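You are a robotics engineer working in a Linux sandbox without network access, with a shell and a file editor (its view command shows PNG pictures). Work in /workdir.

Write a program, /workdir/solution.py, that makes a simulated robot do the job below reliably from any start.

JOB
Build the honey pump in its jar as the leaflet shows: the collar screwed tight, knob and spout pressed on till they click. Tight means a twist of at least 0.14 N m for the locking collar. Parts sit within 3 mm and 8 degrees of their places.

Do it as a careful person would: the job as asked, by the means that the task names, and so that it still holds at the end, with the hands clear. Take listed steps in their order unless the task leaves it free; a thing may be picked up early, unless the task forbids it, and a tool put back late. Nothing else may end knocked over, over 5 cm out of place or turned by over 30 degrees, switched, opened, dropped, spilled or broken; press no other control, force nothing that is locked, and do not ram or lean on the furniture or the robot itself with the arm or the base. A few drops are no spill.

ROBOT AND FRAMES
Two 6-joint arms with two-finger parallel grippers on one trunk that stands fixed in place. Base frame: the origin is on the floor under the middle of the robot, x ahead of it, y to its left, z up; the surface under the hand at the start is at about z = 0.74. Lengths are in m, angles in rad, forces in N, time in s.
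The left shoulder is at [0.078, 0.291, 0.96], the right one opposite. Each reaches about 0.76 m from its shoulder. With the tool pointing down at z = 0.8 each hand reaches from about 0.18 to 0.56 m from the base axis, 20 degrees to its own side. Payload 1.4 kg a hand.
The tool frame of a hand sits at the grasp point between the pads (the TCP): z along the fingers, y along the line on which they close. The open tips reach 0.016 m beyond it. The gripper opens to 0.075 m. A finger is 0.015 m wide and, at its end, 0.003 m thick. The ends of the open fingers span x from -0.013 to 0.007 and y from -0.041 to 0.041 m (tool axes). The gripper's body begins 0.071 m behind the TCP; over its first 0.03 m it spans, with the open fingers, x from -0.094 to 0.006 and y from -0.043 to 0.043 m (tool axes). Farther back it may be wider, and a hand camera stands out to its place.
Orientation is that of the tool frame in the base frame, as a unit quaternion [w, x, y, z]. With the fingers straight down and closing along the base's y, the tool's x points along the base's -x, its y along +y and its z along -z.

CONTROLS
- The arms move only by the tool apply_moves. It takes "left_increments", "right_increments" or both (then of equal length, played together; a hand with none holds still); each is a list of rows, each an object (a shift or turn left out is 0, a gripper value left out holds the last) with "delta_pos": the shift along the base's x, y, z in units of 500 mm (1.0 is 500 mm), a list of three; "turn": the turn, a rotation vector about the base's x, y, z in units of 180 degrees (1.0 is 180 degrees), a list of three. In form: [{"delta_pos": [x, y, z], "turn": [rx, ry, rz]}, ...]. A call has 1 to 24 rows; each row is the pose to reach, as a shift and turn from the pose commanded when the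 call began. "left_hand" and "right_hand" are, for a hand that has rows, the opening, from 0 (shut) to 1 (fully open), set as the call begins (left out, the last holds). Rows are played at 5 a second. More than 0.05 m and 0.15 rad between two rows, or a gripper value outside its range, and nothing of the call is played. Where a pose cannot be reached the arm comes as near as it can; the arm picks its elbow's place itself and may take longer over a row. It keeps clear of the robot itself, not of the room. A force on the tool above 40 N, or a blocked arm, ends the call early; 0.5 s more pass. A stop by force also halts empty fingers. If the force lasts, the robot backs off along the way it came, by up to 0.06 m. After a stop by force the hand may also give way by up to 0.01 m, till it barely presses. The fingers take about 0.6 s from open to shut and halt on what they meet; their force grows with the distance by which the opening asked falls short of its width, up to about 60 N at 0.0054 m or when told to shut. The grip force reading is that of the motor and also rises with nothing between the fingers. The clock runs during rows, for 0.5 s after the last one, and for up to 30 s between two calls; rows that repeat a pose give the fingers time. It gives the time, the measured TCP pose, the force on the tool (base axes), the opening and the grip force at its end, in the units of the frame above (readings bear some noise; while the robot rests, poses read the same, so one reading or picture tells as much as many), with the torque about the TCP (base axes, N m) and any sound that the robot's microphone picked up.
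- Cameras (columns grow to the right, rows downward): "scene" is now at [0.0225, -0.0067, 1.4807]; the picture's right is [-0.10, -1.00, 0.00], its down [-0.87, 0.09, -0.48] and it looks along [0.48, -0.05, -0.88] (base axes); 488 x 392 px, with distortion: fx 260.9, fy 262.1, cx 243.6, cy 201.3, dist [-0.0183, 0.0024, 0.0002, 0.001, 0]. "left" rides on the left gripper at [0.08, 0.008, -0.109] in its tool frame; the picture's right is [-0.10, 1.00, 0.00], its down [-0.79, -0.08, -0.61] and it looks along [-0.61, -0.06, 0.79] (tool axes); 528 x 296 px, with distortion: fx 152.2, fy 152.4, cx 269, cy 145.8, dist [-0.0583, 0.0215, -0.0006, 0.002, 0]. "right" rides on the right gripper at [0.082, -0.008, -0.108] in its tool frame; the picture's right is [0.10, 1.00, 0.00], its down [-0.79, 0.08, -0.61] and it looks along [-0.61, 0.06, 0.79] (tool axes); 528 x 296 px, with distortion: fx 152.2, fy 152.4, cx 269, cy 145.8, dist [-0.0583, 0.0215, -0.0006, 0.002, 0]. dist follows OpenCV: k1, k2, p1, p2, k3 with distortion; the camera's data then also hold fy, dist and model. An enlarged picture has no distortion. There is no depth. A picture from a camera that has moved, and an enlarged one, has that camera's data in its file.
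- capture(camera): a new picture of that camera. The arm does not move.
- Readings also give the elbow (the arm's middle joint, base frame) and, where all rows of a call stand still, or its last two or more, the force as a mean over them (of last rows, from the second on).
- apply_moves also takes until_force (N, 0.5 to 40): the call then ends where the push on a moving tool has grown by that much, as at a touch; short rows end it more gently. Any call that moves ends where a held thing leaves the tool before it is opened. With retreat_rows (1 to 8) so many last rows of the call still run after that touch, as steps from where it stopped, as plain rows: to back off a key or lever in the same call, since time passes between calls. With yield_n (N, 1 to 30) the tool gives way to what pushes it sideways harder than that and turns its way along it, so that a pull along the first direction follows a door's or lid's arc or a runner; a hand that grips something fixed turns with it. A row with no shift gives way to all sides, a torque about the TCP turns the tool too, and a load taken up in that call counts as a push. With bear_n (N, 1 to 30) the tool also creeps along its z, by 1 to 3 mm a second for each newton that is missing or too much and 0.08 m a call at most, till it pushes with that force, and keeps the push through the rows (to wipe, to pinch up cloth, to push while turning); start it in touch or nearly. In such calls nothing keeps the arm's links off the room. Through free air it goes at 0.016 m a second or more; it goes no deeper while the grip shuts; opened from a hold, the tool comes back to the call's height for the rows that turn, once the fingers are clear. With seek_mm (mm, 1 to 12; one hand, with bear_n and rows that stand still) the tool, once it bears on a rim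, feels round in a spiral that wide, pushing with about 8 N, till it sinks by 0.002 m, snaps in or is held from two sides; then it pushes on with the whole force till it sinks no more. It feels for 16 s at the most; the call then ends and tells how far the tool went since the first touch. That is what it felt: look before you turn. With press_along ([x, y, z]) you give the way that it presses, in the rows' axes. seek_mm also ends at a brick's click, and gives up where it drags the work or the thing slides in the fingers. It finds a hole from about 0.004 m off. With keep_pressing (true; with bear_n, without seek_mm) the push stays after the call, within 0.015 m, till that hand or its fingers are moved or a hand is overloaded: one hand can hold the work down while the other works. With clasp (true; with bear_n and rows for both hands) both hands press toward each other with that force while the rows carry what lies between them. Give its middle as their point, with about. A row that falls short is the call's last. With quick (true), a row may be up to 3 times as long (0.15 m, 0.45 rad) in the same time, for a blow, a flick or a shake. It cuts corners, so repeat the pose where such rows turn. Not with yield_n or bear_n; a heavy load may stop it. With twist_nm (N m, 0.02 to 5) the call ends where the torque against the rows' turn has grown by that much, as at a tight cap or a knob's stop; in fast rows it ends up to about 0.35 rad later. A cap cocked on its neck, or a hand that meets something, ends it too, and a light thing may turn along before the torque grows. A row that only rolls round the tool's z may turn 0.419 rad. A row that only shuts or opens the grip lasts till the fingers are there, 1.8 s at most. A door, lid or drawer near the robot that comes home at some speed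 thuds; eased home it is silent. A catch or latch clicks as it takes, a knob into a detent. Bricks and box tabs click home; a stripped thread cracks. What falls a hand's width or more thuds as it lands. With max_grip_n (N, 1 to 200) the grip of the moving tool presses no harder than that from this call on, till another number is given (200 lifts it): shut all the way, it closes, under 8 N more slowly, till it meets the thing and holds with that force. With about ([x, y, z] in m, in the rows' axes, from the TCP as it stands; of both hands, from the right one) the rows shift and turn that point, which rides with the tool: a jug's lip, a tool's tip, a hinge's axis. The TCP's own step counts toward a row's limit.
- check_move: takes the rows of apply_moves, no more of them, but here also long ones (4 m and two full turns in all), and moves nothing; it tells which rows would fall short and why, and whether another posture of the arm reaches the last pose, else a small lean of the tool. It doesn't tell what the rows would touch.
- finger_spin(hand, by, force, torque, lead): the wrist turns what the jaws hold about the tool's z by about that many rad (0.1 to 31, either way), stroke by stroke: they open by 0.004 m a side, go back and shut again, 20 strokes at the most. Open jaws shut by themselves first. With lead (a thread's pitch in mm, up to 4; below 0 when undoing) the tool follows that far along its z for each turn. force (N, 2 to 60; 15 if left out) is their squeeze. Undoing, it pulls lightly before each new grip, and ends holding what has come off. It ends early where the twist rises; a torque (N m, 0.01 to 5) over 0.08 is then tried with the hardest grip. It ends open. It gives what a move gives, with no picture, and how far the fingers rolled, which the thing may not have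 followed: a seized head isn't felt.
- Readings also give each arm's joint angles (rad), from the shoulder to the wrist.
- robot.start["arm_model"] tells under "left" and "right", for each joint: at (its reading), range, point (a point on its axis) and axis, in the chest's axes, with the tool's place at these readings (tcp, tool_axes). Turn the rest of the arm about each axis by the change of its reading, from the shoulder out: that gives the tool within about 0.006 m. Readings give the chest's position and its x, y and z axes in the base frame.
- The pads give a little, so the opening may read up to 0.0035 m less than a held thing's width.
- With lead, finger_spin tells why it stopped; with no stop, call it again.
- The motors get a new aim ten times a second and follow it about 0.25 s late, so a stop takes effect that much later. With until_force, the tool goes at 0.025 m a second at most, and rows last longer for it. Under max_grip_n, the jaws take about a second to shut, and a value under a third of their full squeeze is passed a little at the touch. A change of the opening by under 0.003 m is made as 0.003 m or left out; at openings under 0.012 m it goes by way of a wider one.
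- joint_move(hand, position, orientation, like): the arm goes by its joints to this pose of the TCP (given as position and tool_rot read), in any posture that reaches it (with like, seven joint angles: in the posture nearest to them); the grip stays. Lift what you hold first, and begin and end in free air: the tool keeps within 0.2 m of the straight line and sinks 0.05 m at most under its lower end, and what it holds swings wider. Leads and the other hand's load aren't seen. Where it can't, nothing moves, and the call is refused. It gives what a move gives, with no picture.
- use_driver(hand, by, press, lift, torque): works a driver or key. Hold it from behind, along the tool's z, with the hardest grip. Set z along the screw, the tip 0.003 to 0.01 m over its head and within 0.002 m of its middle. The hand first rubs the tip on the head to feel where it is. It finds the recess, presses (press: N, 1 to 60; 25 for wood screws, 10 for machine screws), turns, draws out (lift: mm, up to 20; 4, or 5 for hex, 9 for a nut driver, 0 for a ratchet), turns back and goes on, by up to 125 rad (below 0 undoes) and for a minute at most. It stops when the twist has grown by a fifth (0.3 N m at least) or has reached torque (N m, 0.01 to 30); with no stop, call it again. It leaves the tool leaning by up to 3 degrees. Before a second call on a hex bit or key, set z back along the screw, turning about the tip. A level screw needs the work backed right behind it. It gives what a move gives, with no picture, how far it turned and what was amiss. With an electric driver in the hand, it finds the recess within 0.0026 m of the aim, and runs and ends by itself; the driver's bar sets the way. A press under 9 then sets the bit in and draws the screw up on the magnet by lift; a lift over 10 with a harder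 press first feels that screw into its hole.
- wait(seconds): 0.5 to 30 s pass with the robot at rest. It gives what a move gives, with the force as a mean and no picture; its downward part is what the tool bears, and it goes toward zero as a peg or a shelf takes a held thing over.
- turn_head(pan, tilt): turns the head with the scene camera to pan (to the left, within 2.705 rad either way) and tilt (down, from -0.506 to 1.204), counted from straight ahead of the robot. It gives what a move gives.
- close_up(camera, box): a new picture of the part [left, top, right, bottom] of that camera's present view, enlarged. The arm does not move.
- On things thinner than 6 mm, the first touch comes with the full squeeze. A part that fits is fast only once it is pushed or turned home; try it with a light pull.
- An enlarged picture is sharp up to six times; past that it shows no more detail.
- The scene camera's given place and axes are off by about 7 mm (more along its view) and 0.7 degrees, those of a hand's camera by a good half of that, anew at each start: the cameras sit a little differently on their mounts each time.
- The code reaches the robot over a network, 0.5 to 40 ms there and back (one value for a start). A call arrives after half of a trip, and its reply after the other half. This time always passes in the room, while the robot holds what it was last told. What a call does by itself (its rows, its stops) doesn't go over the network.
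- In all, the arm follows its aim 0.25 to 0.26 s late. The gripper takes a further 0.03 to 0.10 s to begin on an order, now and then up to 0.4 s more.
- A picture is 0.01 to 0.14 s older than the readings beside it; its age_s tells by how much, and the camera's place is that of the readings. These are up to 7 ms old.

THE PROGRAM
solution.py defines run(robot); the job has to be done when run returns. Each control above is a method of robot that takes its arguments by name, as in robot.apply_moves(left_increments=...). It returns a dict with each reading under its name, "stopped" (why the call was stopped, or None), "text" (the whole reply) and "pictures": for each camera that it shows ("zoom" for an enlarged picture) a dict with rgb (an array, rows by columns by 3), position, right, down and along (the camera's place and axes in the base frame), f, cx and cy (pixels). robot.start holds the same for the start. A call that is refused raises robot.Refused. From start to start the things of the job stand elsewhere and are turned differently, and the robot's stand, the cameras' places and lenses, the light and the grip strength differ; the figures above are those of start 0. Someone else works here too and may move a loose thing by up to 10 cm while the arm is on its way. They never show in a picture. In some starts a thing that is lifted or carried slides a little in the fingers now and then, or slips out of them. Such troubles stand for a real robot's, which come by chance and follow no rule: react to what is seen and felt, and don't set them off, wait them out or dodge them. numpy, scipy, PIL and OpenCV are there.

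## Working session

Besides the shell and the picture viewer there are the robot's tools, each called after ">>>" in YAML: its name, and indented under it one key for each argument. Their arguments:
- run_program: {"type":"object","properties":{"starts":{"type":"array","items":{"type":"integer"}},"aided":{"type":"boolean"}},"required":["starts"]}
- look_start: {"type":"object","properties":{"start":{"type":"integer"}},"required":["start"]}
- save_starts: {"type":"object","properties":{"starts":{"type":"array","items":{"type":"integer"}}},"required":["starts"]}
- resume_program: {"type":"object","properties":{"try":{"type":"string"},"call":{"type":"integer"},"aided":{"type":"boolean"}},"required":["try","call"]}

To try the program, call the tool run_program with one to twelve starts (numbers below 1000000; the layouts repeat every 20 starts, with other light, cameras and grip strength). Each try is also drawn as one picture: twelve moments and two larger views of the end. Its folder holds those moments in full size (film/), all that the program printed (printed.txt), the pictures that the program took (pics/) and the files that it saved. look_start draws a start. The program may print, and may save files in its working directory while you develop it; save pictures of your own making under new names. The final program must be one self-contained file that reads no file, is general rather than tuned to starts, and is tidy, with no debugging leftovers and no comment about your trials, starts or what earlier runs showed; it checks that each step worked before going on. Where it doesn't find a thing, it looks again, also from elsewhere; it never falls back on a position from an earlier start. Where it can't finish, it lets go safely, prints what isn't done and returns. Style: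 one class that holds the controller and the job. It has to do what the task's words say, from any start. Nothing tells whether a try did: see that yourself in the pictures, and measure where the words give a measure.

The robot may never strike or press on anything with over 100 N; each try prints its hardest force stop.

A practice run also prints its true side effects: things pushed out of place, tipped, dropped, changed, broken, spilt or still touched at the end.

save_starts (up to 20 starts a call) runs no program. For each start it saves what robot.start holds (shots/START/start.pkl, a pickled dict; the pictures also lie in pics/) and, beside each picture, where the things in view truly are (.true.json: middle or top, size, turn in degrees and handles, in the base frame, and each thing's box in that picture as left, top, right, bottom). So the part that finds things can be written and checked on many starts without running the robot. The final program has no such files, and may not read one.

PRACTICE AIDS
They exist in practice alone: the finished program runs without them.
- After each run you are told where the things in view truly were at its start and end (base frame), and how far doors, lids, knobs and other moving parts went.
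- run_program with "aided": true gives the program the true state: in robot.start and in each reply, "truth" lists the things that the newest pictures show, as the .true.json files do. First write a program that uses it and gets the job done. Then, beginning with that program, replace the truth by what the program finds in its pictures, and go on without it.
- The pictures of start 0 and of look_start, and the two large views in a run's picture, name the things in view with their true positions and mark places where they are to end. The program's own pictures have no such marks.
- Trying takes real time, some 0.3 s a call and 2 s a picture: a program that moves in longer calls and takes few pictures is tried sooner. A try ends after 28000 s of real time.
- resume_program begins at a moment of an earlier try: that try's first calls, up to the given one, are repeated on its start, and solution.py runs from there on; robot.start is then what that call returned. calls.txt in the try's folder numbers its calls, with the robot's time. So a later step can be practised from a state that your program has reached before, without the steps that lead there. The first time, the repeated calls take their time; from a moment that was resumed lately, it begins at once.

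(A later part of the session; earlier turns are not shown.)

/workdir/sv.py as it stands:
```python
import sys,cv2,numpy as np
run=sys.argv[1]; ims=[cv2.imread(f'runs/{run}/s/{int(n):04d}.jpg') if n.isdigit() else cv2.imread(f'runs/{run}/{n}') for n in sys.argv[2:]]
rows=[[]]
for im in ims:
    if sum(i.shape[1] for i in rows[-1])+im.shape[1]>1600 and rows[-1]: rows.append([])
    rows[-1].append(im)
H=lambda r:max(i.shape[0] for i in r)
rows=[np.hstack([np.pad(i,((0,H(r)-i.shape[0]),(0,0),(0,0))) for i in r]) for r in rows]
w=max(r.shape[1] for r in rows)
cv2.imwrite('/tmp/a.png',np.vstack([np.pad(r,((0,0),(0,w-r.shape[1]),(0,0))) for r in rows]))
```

View /workdir/runs/051_start4/film.png

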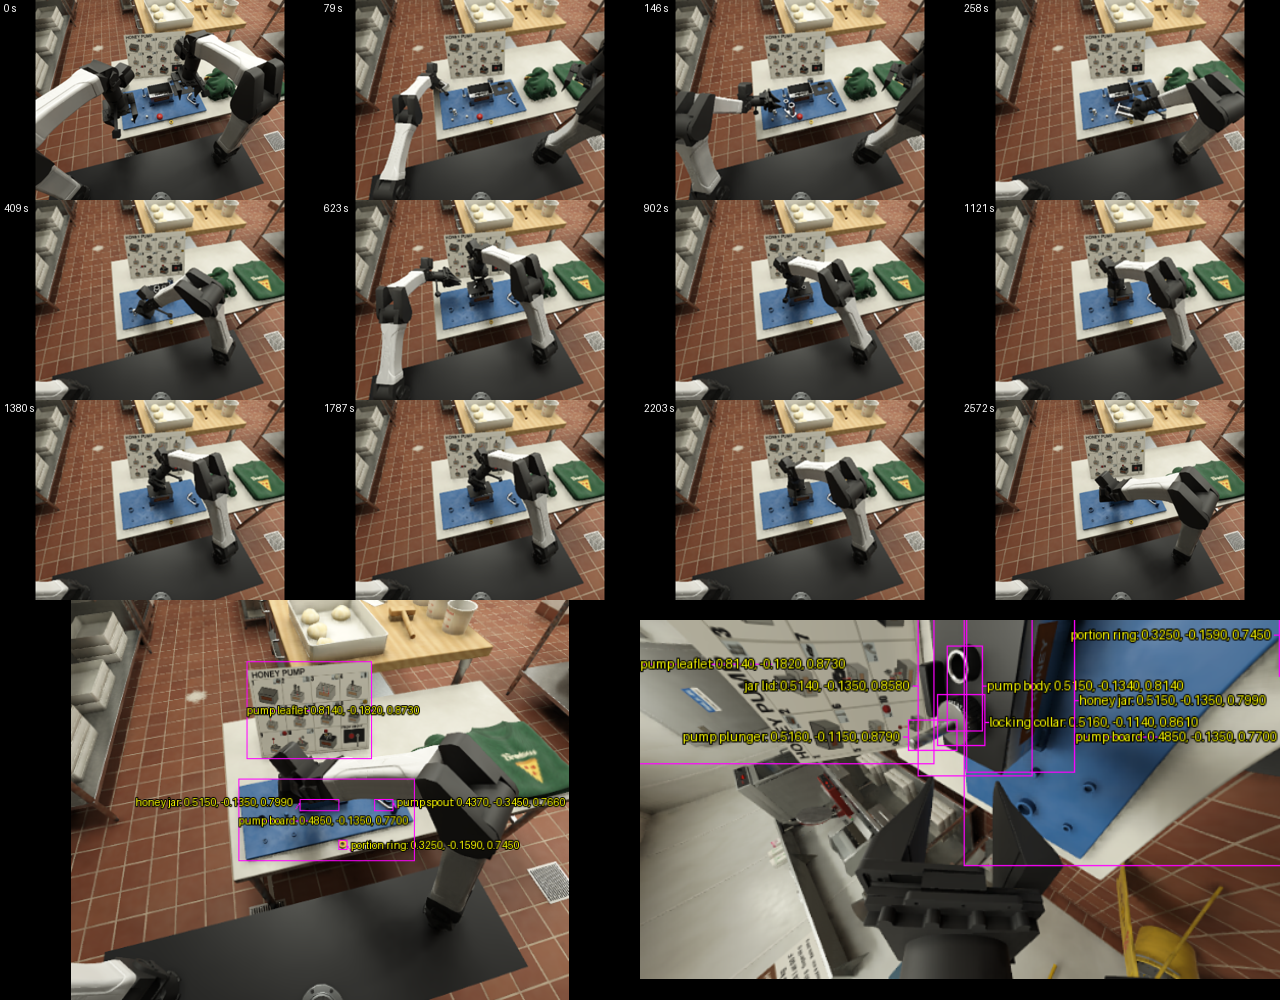

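```bash
cd /workdir; export OMP_NUM_THREADS=1 OPENBLAS_NUM_THREADS=1; ./lg 051_start4 0 30 330 | grep survey; ./lg 051_start4 130 130 330;  ./lg 051_start12 28 60 150 | head -8;  ./lg 051_start12 165 172 150; ./lg 051_start9 655 690 150;  ./lg 051_start1 650 990 150 | grep -v "line_up\|survey\|   glide\|measure.*host" | sed 's/measure//' | head -60; python3 sv.py 051_start4 77 81 99 109
```

```text
[29] survey body 0.26 1.9/-0 | firs 0.17 | seco 0.15 | spri 0.44 0.8/0 | plun 0.46 0.6/0 | lid 1.00 0.7/0 | coll 0.84 1.6/-1 | ring 1.62 0.8/0 | knob 1.95 0.7/0 | spou 0.22 2.1/0
[130] survey body 0.88 404.3/0 | firs 0.38 | seco 0.34 | spri 0.46 0.8/0 | plun 0.41 0.5/0 | lid 0.65 0.6/0 | coll 0.53 1.7/-2 | ring 1.41 0.8/0 | knob 0.00 | spou 0.25 1.2/0
[29] survey body 0.39 1.3/0 | firs 0.36 | seco 0.17 | spri 0.28 0.6/0 | plun 0.87 0.9/0 | lid 0.83 0.3/0 | coll 0.86 1.4/1 | ring 0.85 1.3/0 | knob 1.
[29] DONE find_parts t=30
[32] confirm body left 0.29 agree 0.77 1.5/0 [-0.1 -0.2 -0. 0. 0. 0.]
[32] plan body left [6.61 0.66] w 31.6 tilt 60 head 31 at [100.1 242.1 0.] [0. 0. 151.2] 6s
[36] confirm body left 0.01 agree 0.25 GONE
[36] TROUBLE install_body RuntimeError('the body was not where it had been') pick < bring < install
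[57] survey body 0.25 20.0/0 | firs 0.40 | seco 0.19 | spri 0.24 0.5/0 | plun 0.65 0.9/0 | lid 0.87 0.5/0 | coll 0.81 1.3/1 | ring 0.75 1.5/0 | knob 1
[60] confirm body left 0.33 agree 0.75 20.3/0 [-0. -0.5 -0. -0. 0. 0.1]
[168] confirm spring left 0.22 agree 0.49 0.5/0 [-0.2 0. 55. 155.6 90.4 -0.]
[168] plan spring left [1.59 0.63] w 22.0 tilt 30 head -22 at [15.1 213.1 0.] [-0. -0. 1.] 1s
[172] confirm spring left 0.04 agree 0.33 GONE
[172] TROUBLE install_spring RuntimeError('the spring was not where it had been') pick < bring < install
[655] line_up 1 [-1.9 0.5 17.9] -> [0.3 -0.1 2.5]
[657] glide 2.0 [-3.9 2. -6.4] F [-5.3, 0.9, 1.1] [-0.04, -0.03, -0.02]
[661] confirm knob right 0.18 agree 0.48 45.9/78 [14.1 45.8 20.3 86.4 39.6 -106.3]
[661] plan knob right [10.61 8.25] w 38.0 tilt 39 head 63 SKEW25 at [132.3 -81.4 6.3] [-0.03 -0.98 0.2] 11s
[661] plan_drag None 0s
[665] confirm knob right 0.00 agree 0.12 GONE
[665] TROUBLE install_knob RuntimeError('the knob was not where it had been') pick < bring < install
[686] survey knob 1.19 39.3/0 | spou 0.42 2.3/-7
[689] confirm knob right 0.36 agree 0.58 39.3/0 [0. -0. -0. -0. 0. 0.]
[689] plan knob right [3.61 1.56] w 38.0 tilt 30 head 10 at [141.7 -85.5 -14.] [-0. 0. 1.] 0s
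[650] twist_test 0.39
[656] watch collar 0.69 [-3.4 18.9 97.8] [-0. -0.02 1.] [0.69 0.]
[656] TROUBLE tighten_collar RuntimeError('the collar is tight, but not down on the lid') tighten
[667] !! ['stopped in row 24 (right hand): the torque grew by the amount asked; the commanded pose is now the d one'] 
[670] stroke right 25 inf
[677] twist_test 0.42
[684] watch collar 0.69 [-2. 19.2 96.5] [-0.01 -0.02 1.] [0.69 0.]
[684] DONE tighten_collar t=1047
[687] confirm ring right 0.76 agree 0.67 8.5/2 [-4.4 1.9 7.1 2.3 1.1 87.4]
[687] plan ring right [2.4 1.1] w 23.6 tilt 31 head 2 at [-183. -216.2 -6.9] [-0.01 -0.04 1.] 0s
[691] confirm ring right -0.02 agree 0.13 GONE
[691] TROUBLE install_ring RuntimeError('the ring was not where it had been') pick < bring < install
[715] confirm ring right 0.42 agree 0.46 5.8/0 [0.8 0.2 0. -0. 0. 30.1]
[715] plan ring right [4.44 2.93] w 23.6 tilt 45 head 27 at [-184.1 -214.2 -14.] [0. -0. 1.] 0s
[719] confirm ring right 0.52 agree 0.44 5.8/0 [-0.1 0. -0. 0. -0. 0.]
[726] grasp 23.6 -> 22.3 25N
[730]  ring slip [1.2 -0.5 -2.2 0.1 0.6 -0.1] at [-179.3 -219.2 30.7] [-0.3 1.4] agree [0.73 0.72]
[730] put ring right tilt 46 head 34 25.0 cost 0.7
[731] !! ['heard: thud', 'stopped in row 14 (right hand): the held thing left the tool; the commanded pose is now the d one'] 
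[732] TROUBLE install_ring RuntimeError('the ring slipped out of the fingers') send < drive < follow < travel < put < install
[737] watch ring 0.28 nowhere [0.28 0.28]
[761] confirm ring right 0.70 agree 0.62 150.9/0 [0.7 0.5 0. 0. -0. 0.]
[761] plan ring right [2.84 1.1] w 23.6 tilt 30 head 49 at [-43.3 -167.4 0.] [0. -0. 1.] 0s
[765] confirm ring right 0.63 agree 0.69 150.8/0 [0. 0. -0. -0. 0. 0.1]
[769] grasp 23.6 -> 22.9 25N
[773]  ring slip [-0.9 0.3 -0.2 -0.1 0.3 0.1] at [-44.7 -167.9 43.6] [0.8 0.3] agree [0.63 0.49]
[773] put ring right tilt 31 head 34 25.0 cost 0.9
[788] in, offset [5.2 2.3 -4.9] helpers 1
[789] !! ['heard: thud'] 
[795] watch ring 0.18 nowhere [0.27 0.15 0.1]
[795] TROUBLE install_ring RuntimeError('the ring is not home') leave < install
[801] watch ring 0.27 nowhere [0.23 0.31]
[825] confirm ring right 0.60 agree 0.52 156.2/0 [3.2 -5.1 4.6 -100.6 148. 3.8]
[825] plan ring right [2.8 1.04] w 23.6 tilt 30 head 50 at [-83.8 -101. 0.] [0. -0. 1.] 0s
[829] confirm ring right 0.23 agree 0.23 152.0/0 [2.3 3.6 0. 0. 0. 0.1]
[836] grasp 23.6 -> 23.0 24N
[840]  ring slip [-3.7 -0. -0.2 -0.1 0.7 0.] at [-85.6 -104.1 44.9] [0.7 0.9] agree [0.66 0.57]
[840] put ring right tilt 31 head 34 25.0 cost 0.9
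[858] in, offset [0.8 -0.1 -24.7] helpers 1
[865] watch ring 0.68 [-0.3 18.5 119.4] [-0. 0.03 1.] [0.64 0.76 0.63]
[865] DONE install_ring t=1286
[870] confirm knob right 0.45 agree 0.66 5.4/7 [7.3 -0.1 2.6 21.1 -52.8 -39.6]
[870] plan knob right [4.3 1.86] w 38.0 tilt 28 head 32 at [-170.7 49.5 -1.1] [-0.74 0.07 0.66] 0s
[875] confirm knob right 0.66 agree 0.65 5.3/8 [-1.6 -3.5 -2.6 3.9 2.5 0.]
[883] !! ['stopped in row 1 (right hand): the force on the tool passed its limit at 44 N (the readings are from after the stop); the commanded pose is
[886] grasp 38.0 -> 52.0 0N
[886] TROUBLE install_knob RuntimeError('the fingers missed the part') grasp < pick < bring < install
[891] confirm knob right 0.72 agree 0.82 5.3/8 [1.6 4. 2.3 -4.3 3.6 171.1]
[891] plan knob right [5.82 1.02] w 38.0 tilt 23 head 85 at [-170.4 49.6 -1.] [-0.76 0.06 0.65] 0s
[895] confirm knob right 0.34 agree 0.30 5.0/7 [-0.2 0.7 0. 1.7 0.3 0.]
[899] grasp 38.0 -> 37.6 53N
[903]  knob slip [0.2 0. -1. -1.9 5.7 -2.2] at [-173.3 51.3 43.2] [-40. -0.9] agree [0.89 0.21]
[903] put knob right tilt 47 head -39 11.0 cost 4.1
[922] in, offset [0.3 -0. -7.3] helpers 0
[923] glide 9 [0.9 -0. 4.9] F [0.2, 1.6, 10.3] [-0.04, -0.05, 0.02]
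[924] glide 12 [1.2 -0.4 4.8] F [-1.0, -0.3, 13.6] [-0.01, -0.06, 0.03]
[925] glide 15 [1.5 -1.1 5.4] F [-1.0, 0.6, 16.6] [-0.02, -0.05, -0.03]
[926] !! ['heard: snap'] 
[926] glide 18 [1.6 -3.3 4.4] F [-1.8, 3.8, 19.3] [0.08, 0.07, -0.02]
[932] watch knob 0.86 [-1.5 19. 160.4] [-0.02 0. 1.] [0.86 0.][ WARN:0@0.017] global loadsave.cpp:275 findDecoder imread_('runs/051_start4/s/0077.jpg'): can't open/read file: check file path/integrity
Traceback (most recent call last):
  File "/workdir/sv.py", line 5, in <module>
    if sum(i.shape[1] for i in rows[-1])+im.shape[1]>1600 and rows[-1]: rows.append([])
                                         ^^^^^^^^
AttributeError: 'NoneType' object has no attribute 'shape'
```

```bash
cd /workdir; ls; wc -l src/*.py
```

```text
__pycache__
build.py
dev
kin0.py
lg
mont.py
old
pics
runs
shots
solution.py
src
start0
sv.py
tab.py
   103 src/a_head.py
    93 src/b_shapes.py
    77 src/c_parts.py
   310 src/d_vision.py
   216 src/d_wfind.py
   186 src/e_arm.py
    83 src/f_grips.py
   215 src/g_control.py
    98 src/h_look.py
   101 src/i_survey.py
   172 src/j_plan.py
   173 src/k_handle.py
   199 src/l_job.py
  2026 total
```

```bash
cd /workdir; cat src/a_head.py src/b_shapes.py src/c_parts.py
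```

```text
"""Builds the honey pump in its jar, step by step as the leaflet shows.

All places are held in the kit's frame: its origin is on the board under the middle of the jar,
x points away from the robot and z up. Cameras and parts are placed in it by fitting the outlines
of their models to the edges in the pictures.
"""
import contextlib
import itertools
import re
from types import SimpleNamespace as Record

import cv2
import numpy as np
from scipy.sparse.csgraph import dijkstra
from scipy.spatial import ConvexHull
from scipy.spatial.transform import Rotation

MM = 0.001
DEG = np.pi / 180
X, Y, Z = np.eye(3)
REACH = np.repeat([1, 0.04], 3)


# ---------------------------------------------------------------- rigid motions
# These take single vectors and poses (4 x 4) as well as stacks of them.

def rot(vectors):
    vectors = np.array(vectors, float)
    return Rotation.from_rotvec(vectors.reshape(-1, 3)).as_matrix().reshape(vectors.shape + (3,))


def rotvec(matrices):
    return Rotation.from_matrix(matrices.reshape(-1, 3, 3)).as_rotvec().reshape(matrices.shape[:-1])


def pose(position=(0, 0, 0), rotation=np.eye(3)):
    frame = np.zeros(np.broadcast_shapes(np.shape(position)[:-1], rotation.shape[:-2]) + (4, 4))
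    frame[..., :3, :3], frame[..., :3, 3], frame[..., 3, 3] = rotation, position, 1
    return frame


def spin(axis, angles):
    return pose(rotation=rot(np.multiply.outer(angles, axis)))


def inverse(frame):
    back = frame[..., :3, :3].swapaxes(-1, -2)
    return pose(-(back @ frame[..., :3, 3:])[..., 0], back)


def carry(frame, points):
    points = np.asarray(points, float)
    shift = frame[..., :3, 3] if points.ndim == 1 else frame[..., None, :3, 3]
    return points @ frame[..., :3, :3].swapaxes(-1, -2) + shift


def twist(first, second):
    """The shift and turn from one pose to another, in the axes of the first."""
    step = inverse(first) @ second
    return np.concatenate([step[..., :3, 3], rotvec(step[..., :3, :3])], -1)


def twisted(frame, step):
    return frame @ pose(step[..., :3], rot(step[..., 3:]))


def between(first, second, share):
    return twisted(first, share * twist(first, second))


def length(vectors):
    return np.linalg.norm(vectors, axis=-1)


def unit(vectors):
    return np.asarray(vectors, float) / (length(vectors)[..., None] + 1e-12)


def angle_between(first, second):
    return np.arccos(np.clip((unit(first) * unit(second)).sum(-1), -1, 1))


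def swing(first, second):
    """The shortest rotation that takes one direction to another."""
    axis = np.cross(first, np.add(second, (1e-8, 0.7e-8, 0.4e-8)))
    return rot(unit(1e6 * axis) * angle_between(first, second)[..., None])


def grid(*ranges):
    return np.array(list(itertools.product(*ranges)), float)


def twist_grid(*ranges):
    """All shifts (mm) and turns (degrees) from six ranges."""
    return grid(*ranges) * np.repeat([MM, DEG], 3)


def steps(low, high, step):
    return np.arange(low, high + step / 2, step)


def thinned(count, most):
    return np.unique(np.linspace(0, count - 1, min(count, most)).astype(int))


# ---------------------------------------------------------------- shapes
# A shape has edges, for finding it in pictures, and convex solids, for what it hides
# and touches. An edge sample is a point, a tangent and the radius that rounds it.
# The makers below take millimetres.

def edge(points, radius=0.0, step=2.0):
    points = np.asarray(points, float)
    run = np.r_[0, np.cumsum(length(np.diff(points, axis=0)))]
    marks = np.linspace(0, run[-1], 2 * max(2, round(run[-1] / step)) + 1)
    places = np.transpose([np.interp(marks, run, column) for column in points.T])
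    middles = places[1::2] * MM
    return np.c_[middles, unit(np.diff(places[::2], axis=0)), np.full(len(middles), radius * MM)]


def hoop(radius, height, centre=(0, 0), count=72):
    turn = np.linspace(0, 2 * np.pi, count + 1)
    return np.c_[centre[0] + radius * np.cos(turn), centre[1] + radius * np.sin(turn),
                 np.full(count + 1, height)]


def circle(radius, height, centre=(0, 0), rounding=0.0):
    return edge(hoop(radius, height, centre), rounding, min(radius / 4, 2.0))


def oblong(half_x, half_y, radius, height):
    signs = (1, 1), (-1, 1), (-1, -1), (1, -1)
    arcs = [hoop(radius, height, np.multiply(sign, (half_x - radius, half_y - radius)), 16)[4 * k:4 * k + 5]
            for k, sign in enumerate(signs)]
    return np.vstack(arcs + [arcs[0][:1]])


def faces(points):
    planes = ConvexHull(np.asarray(points, float) * MM).equations
    return planes[np.unique(planes.round(5) + 0.0, axis=0, return_index=True)[1]]


def bounded(corners, **more):
    middle = (corners.min(0) + corners.max(0)) / 2
    return Record(corners=corners, middle=middle, half=corners.max(0) - middle, reach=length(corners - middle).max(),
                  **more)


def solid(points, *holes):
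    return bounded(np.asarray(points, float) * MM, planes=faces(points), holes=[faces(hole) for hole in holes])


def drum(profile, centre=(0, 0)):
    return np.vstack([hoop(radius, height, centre, 16)[1:] for radius, height in profile])


def shape(*pieces, opaque=True):
    edges = [piece for piece in pieces if isinstance(piece, np.ndarray)]
    solids = [piece for piece in pieces if hasattr(piece, "planes")]
    for piece in pieces:
        if hasattr(piece, "solids"):
            edges.append(piece.edges)
            solids += piece.solids
    return bounded(np.vstack([piece.corners for piece in solids]), edges=np.vstack(edges + [np.zeros((0, 7))]),
                   solids=solids, opaque=opaque)


def cylinder(radius, low, high, centre=(0, 0), bore=0.0, rims=(0, 1)):
    """An upright cylinder or tube; rims tells which of its two ends show as circles."""
    mouths = [circle(bore, (low, high)[end], centre) for end in rims if bore]
    holes = [drum([(bore, low - 1), (bore, high + 1)], centre)] if bore else []
    return shape(edge([(*centre, low), (*centre, high)], radius), *mouths,
                 *[circle(radius, (low, high)[end], centre) for end in rims],
                 solid(drum([(radius, low), (radius, high)], centre), *holes))


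def box(xs, ys, zs, step=3.0, holes=(), foot=True):
    corners = grid(xs, ys, zs)
    pairs = [(a, b) for a, b in itertools.combinations(corners, 2)
             if np.sum(a != b) == 1 and (foot or max(a[2], b[2]) > zs[0])]
    return shape(*[edge(pair, 0, step) for pair in pairs], solid(corners, *holes))


def pipe(path, radius):
    path = np.asarray(path, float)
    rods = [a + drum([(radius, 0), (radius, length(b - a))]) @ swing(Z, b - a).T for a, b in zip(path, path[1:])]
    return shape(edge(path, radius), *map(solid, rods))


def sphere(radius):
    profile = [(radius * np.cos(turn), radius * np.sin(turn)) for turn in np.linspace(-1.4, 1.4, 6)]
    return shape(*[edge(np.roll(hoop(0.01, 0), k, 1), radius, 0.005) for k in range(3)], solid(drum(profile)))


def beads(points, radius):
    """Small balls (middle and radius) that stand for a moving thing when its way is checked."""
    return np.c_[points, np.full(len(points), radius)] * MM


# ---------------------------------------------------------------- the kit

BARREL, OUTLET = (0, 20), (0, -26)
BOARD_X, BOARD_Y, BOARD_THICK, TABLE_HEIGHT = (-170, 110), (-270, 270), 14, 0.74
TEES = (-125, 115), (-125, 205)
JAR_FLOOR, JAR_TOP, LID_THICK = 4, 90, 3.6
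COLLAR_WIDTH, COLLAR_HOME = 42.3 * MM, 94 * MM

BOARD = box(BOARD_X, BOARD_Y, (-BOARD_THICK, 0), 6, foot=False)
STANDS = shape(
    cylinder(16.7, 0, 13.8, (-50, 205), 12.4), cylinder(6.7, 0, 13.7, (-50, 125)),
    cylinder(13.8, 0, 16.4, (-80, -216), 8.9), box((-134.5, -123), (-223.8, -208.2), (0, 46.8), foot=False),
    *[cylinder(7.3, 0, 7, tee, rims=(0,)) for tee in TEES],
    *[box(xs, ys, (0, 16.3), foot=False) for xs in ((-56, -24), (24, 56)) for ys in ((-82, -76), (76, 82))],
    *[solid(grid(xs, ys, (0, 16))) for xs in ((-56, -49), (49, 56)) for ys in ((-76, -51), (51, 76))])
JAR = shape(
    edge(oblong(46, 72.7, 5, JAR_TOP + 0.2), 0, 3), edge(oblong(48, 75, 6, JAR_TOP - 0.3), 0, 3),
    edge([(-48, y, z) for y, z in ((50, 35.2), (50, 68.4), (-50, 68.4), (-50, 35.2), (50, 35.2))], 0, 3),
    *[edge([(x, y, 18), (x, y, 88)], 6, 3) for x, y in grid((-42, 42), (-69, 69))],
    solid(np.vstack([oblong(48, 75, 6, z) for z in (0, JAR_TOP)]), np.vstack([oblong(46, 73, 4, z) for z in (4, 99)])))
TABLE = shape(solid(grid((-235, 450), (-900, 330), (-60, -BOARD_THICK))))
LANDMARKS = "board", "stands", "jar"
# Room that the hands leave alone, for what stands beside and behind the board.
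KEEP_OUT = shape(solid(np.vstack([oblong(100, 90, 60, -14), oblong(85, 75, 60, 70), oblong(50, 40, 39, 130)])
                       + (-15, -420, 0)),
                 solid(grid((-200, 150), (-900, -530), (-14, 50))),
                 solid([(x, y, z) for x, z in ((185, -14), (400, -14), (270, 265), (320, 265)) for y in (-170, 215)]))


def body_shape():
    return shape(box((-19, 19), (-41, 41), (0, 7.6)), cylinder(15.8, 7.6, 82, BARREL, 11.9, ()),
                 cylinder(19.2, 82, 85.6, BARREL, 11.9), cylinder(15.8, 85.6, 112, BARREL, 11.9, (1,)),
                 circle(15.8, 7.6, BARREL), cylinder(12.25, 7.6, 103.7, OUTLET, 9.1))


def lid_shape():
    holes = (16.9, BARREL), (13.35, OUTLET)
    return shape(box((-48, 48), (-75, 75), (0, LID_THICK), 3, [drum([(r, -1), (r, 5)], at) for r, at in holes]),
                 *[circle(r, z, at) for r, at in holes for z in (0, LID_THICK)],
                 box((33.5, 43), (-24.4, 24.4), (LID_THICK, 28)))


def spring_shape():
    turns = np.linspace(0, 9.5, 300)
    wire = np.c_[10.05 * np.cos(2 * np.pi * turns), 10.05 * np.sin(2 * np.pi * turns),
                 np.interp(turns, (1.05, 8.45), (1.1, 54.1))]
    return shape(edge(wire, 0.9, 4), solid(drum([(11, 0), (11, 55)])), opaque=False)


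def knob_shape():
    dome = [(11.2 + 7.7 * np.cos(turn), 15.2 + 7.7 * np.sin(turn)) for turn in np.linspace(0, 1.57, 4)]
    return shape(edge([(0, 0, 0), (0, 0, 15.2)], 18.9), circle(18.9, 0), circle(5, 0),
                 circle(11.2, 15.2, rounding=7.7), solid(drum([(18.9, 0)] + dome), drum([(5, -1), (5, 12)])))


def spout_shape():
    bend = [(-11.6 * (1 - np.cos(turn)), 0, 24.1 + 11.6 * np.sin(turn)) for turn in np.linspace(0, np.pi / 2, 4)]
    path = np.array([(0, 0, 13.4), *bend, (-65.8, 0, 35.7), (-78.5, 0, 18.3)])
    mouth = hoop(5.3, 0) @ swing(Z, path[-1] - path[-2]).T + path[-1]
    return shape(cylinder(8.35, -14.5, 0, rims=()), circle(7.1, -16), cylinder(12.5, 0, 13.4),
                 pipe(path, 5.3), edge(mouth, 0, 1.5))


SHAPES = {
    "body": body_shape(),
    "ball": sphere(8),
    "spring": spring_shape(),
    "plunger": shape(cylinder(11.25, 0, 13), cylinder(4.85, 13, 83.4, rims=(1,)), circle(3.7, 85),
                     solid(drum([(4.85, 83.4), (3.7, 85)]))),
    "lid": lid_shape(),
    "collar": shape(cylinder(21.15, 0, 23, bore=16.5, rims=(0,)), cylinder(21.15, 23, 26, bore=5.6, rims=(1,))),
    "ring": cylinder(11.8, 0, 11, bore=5.5),
    "knob": knob_shape(),
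    "spout": spout_shape(),
}
```

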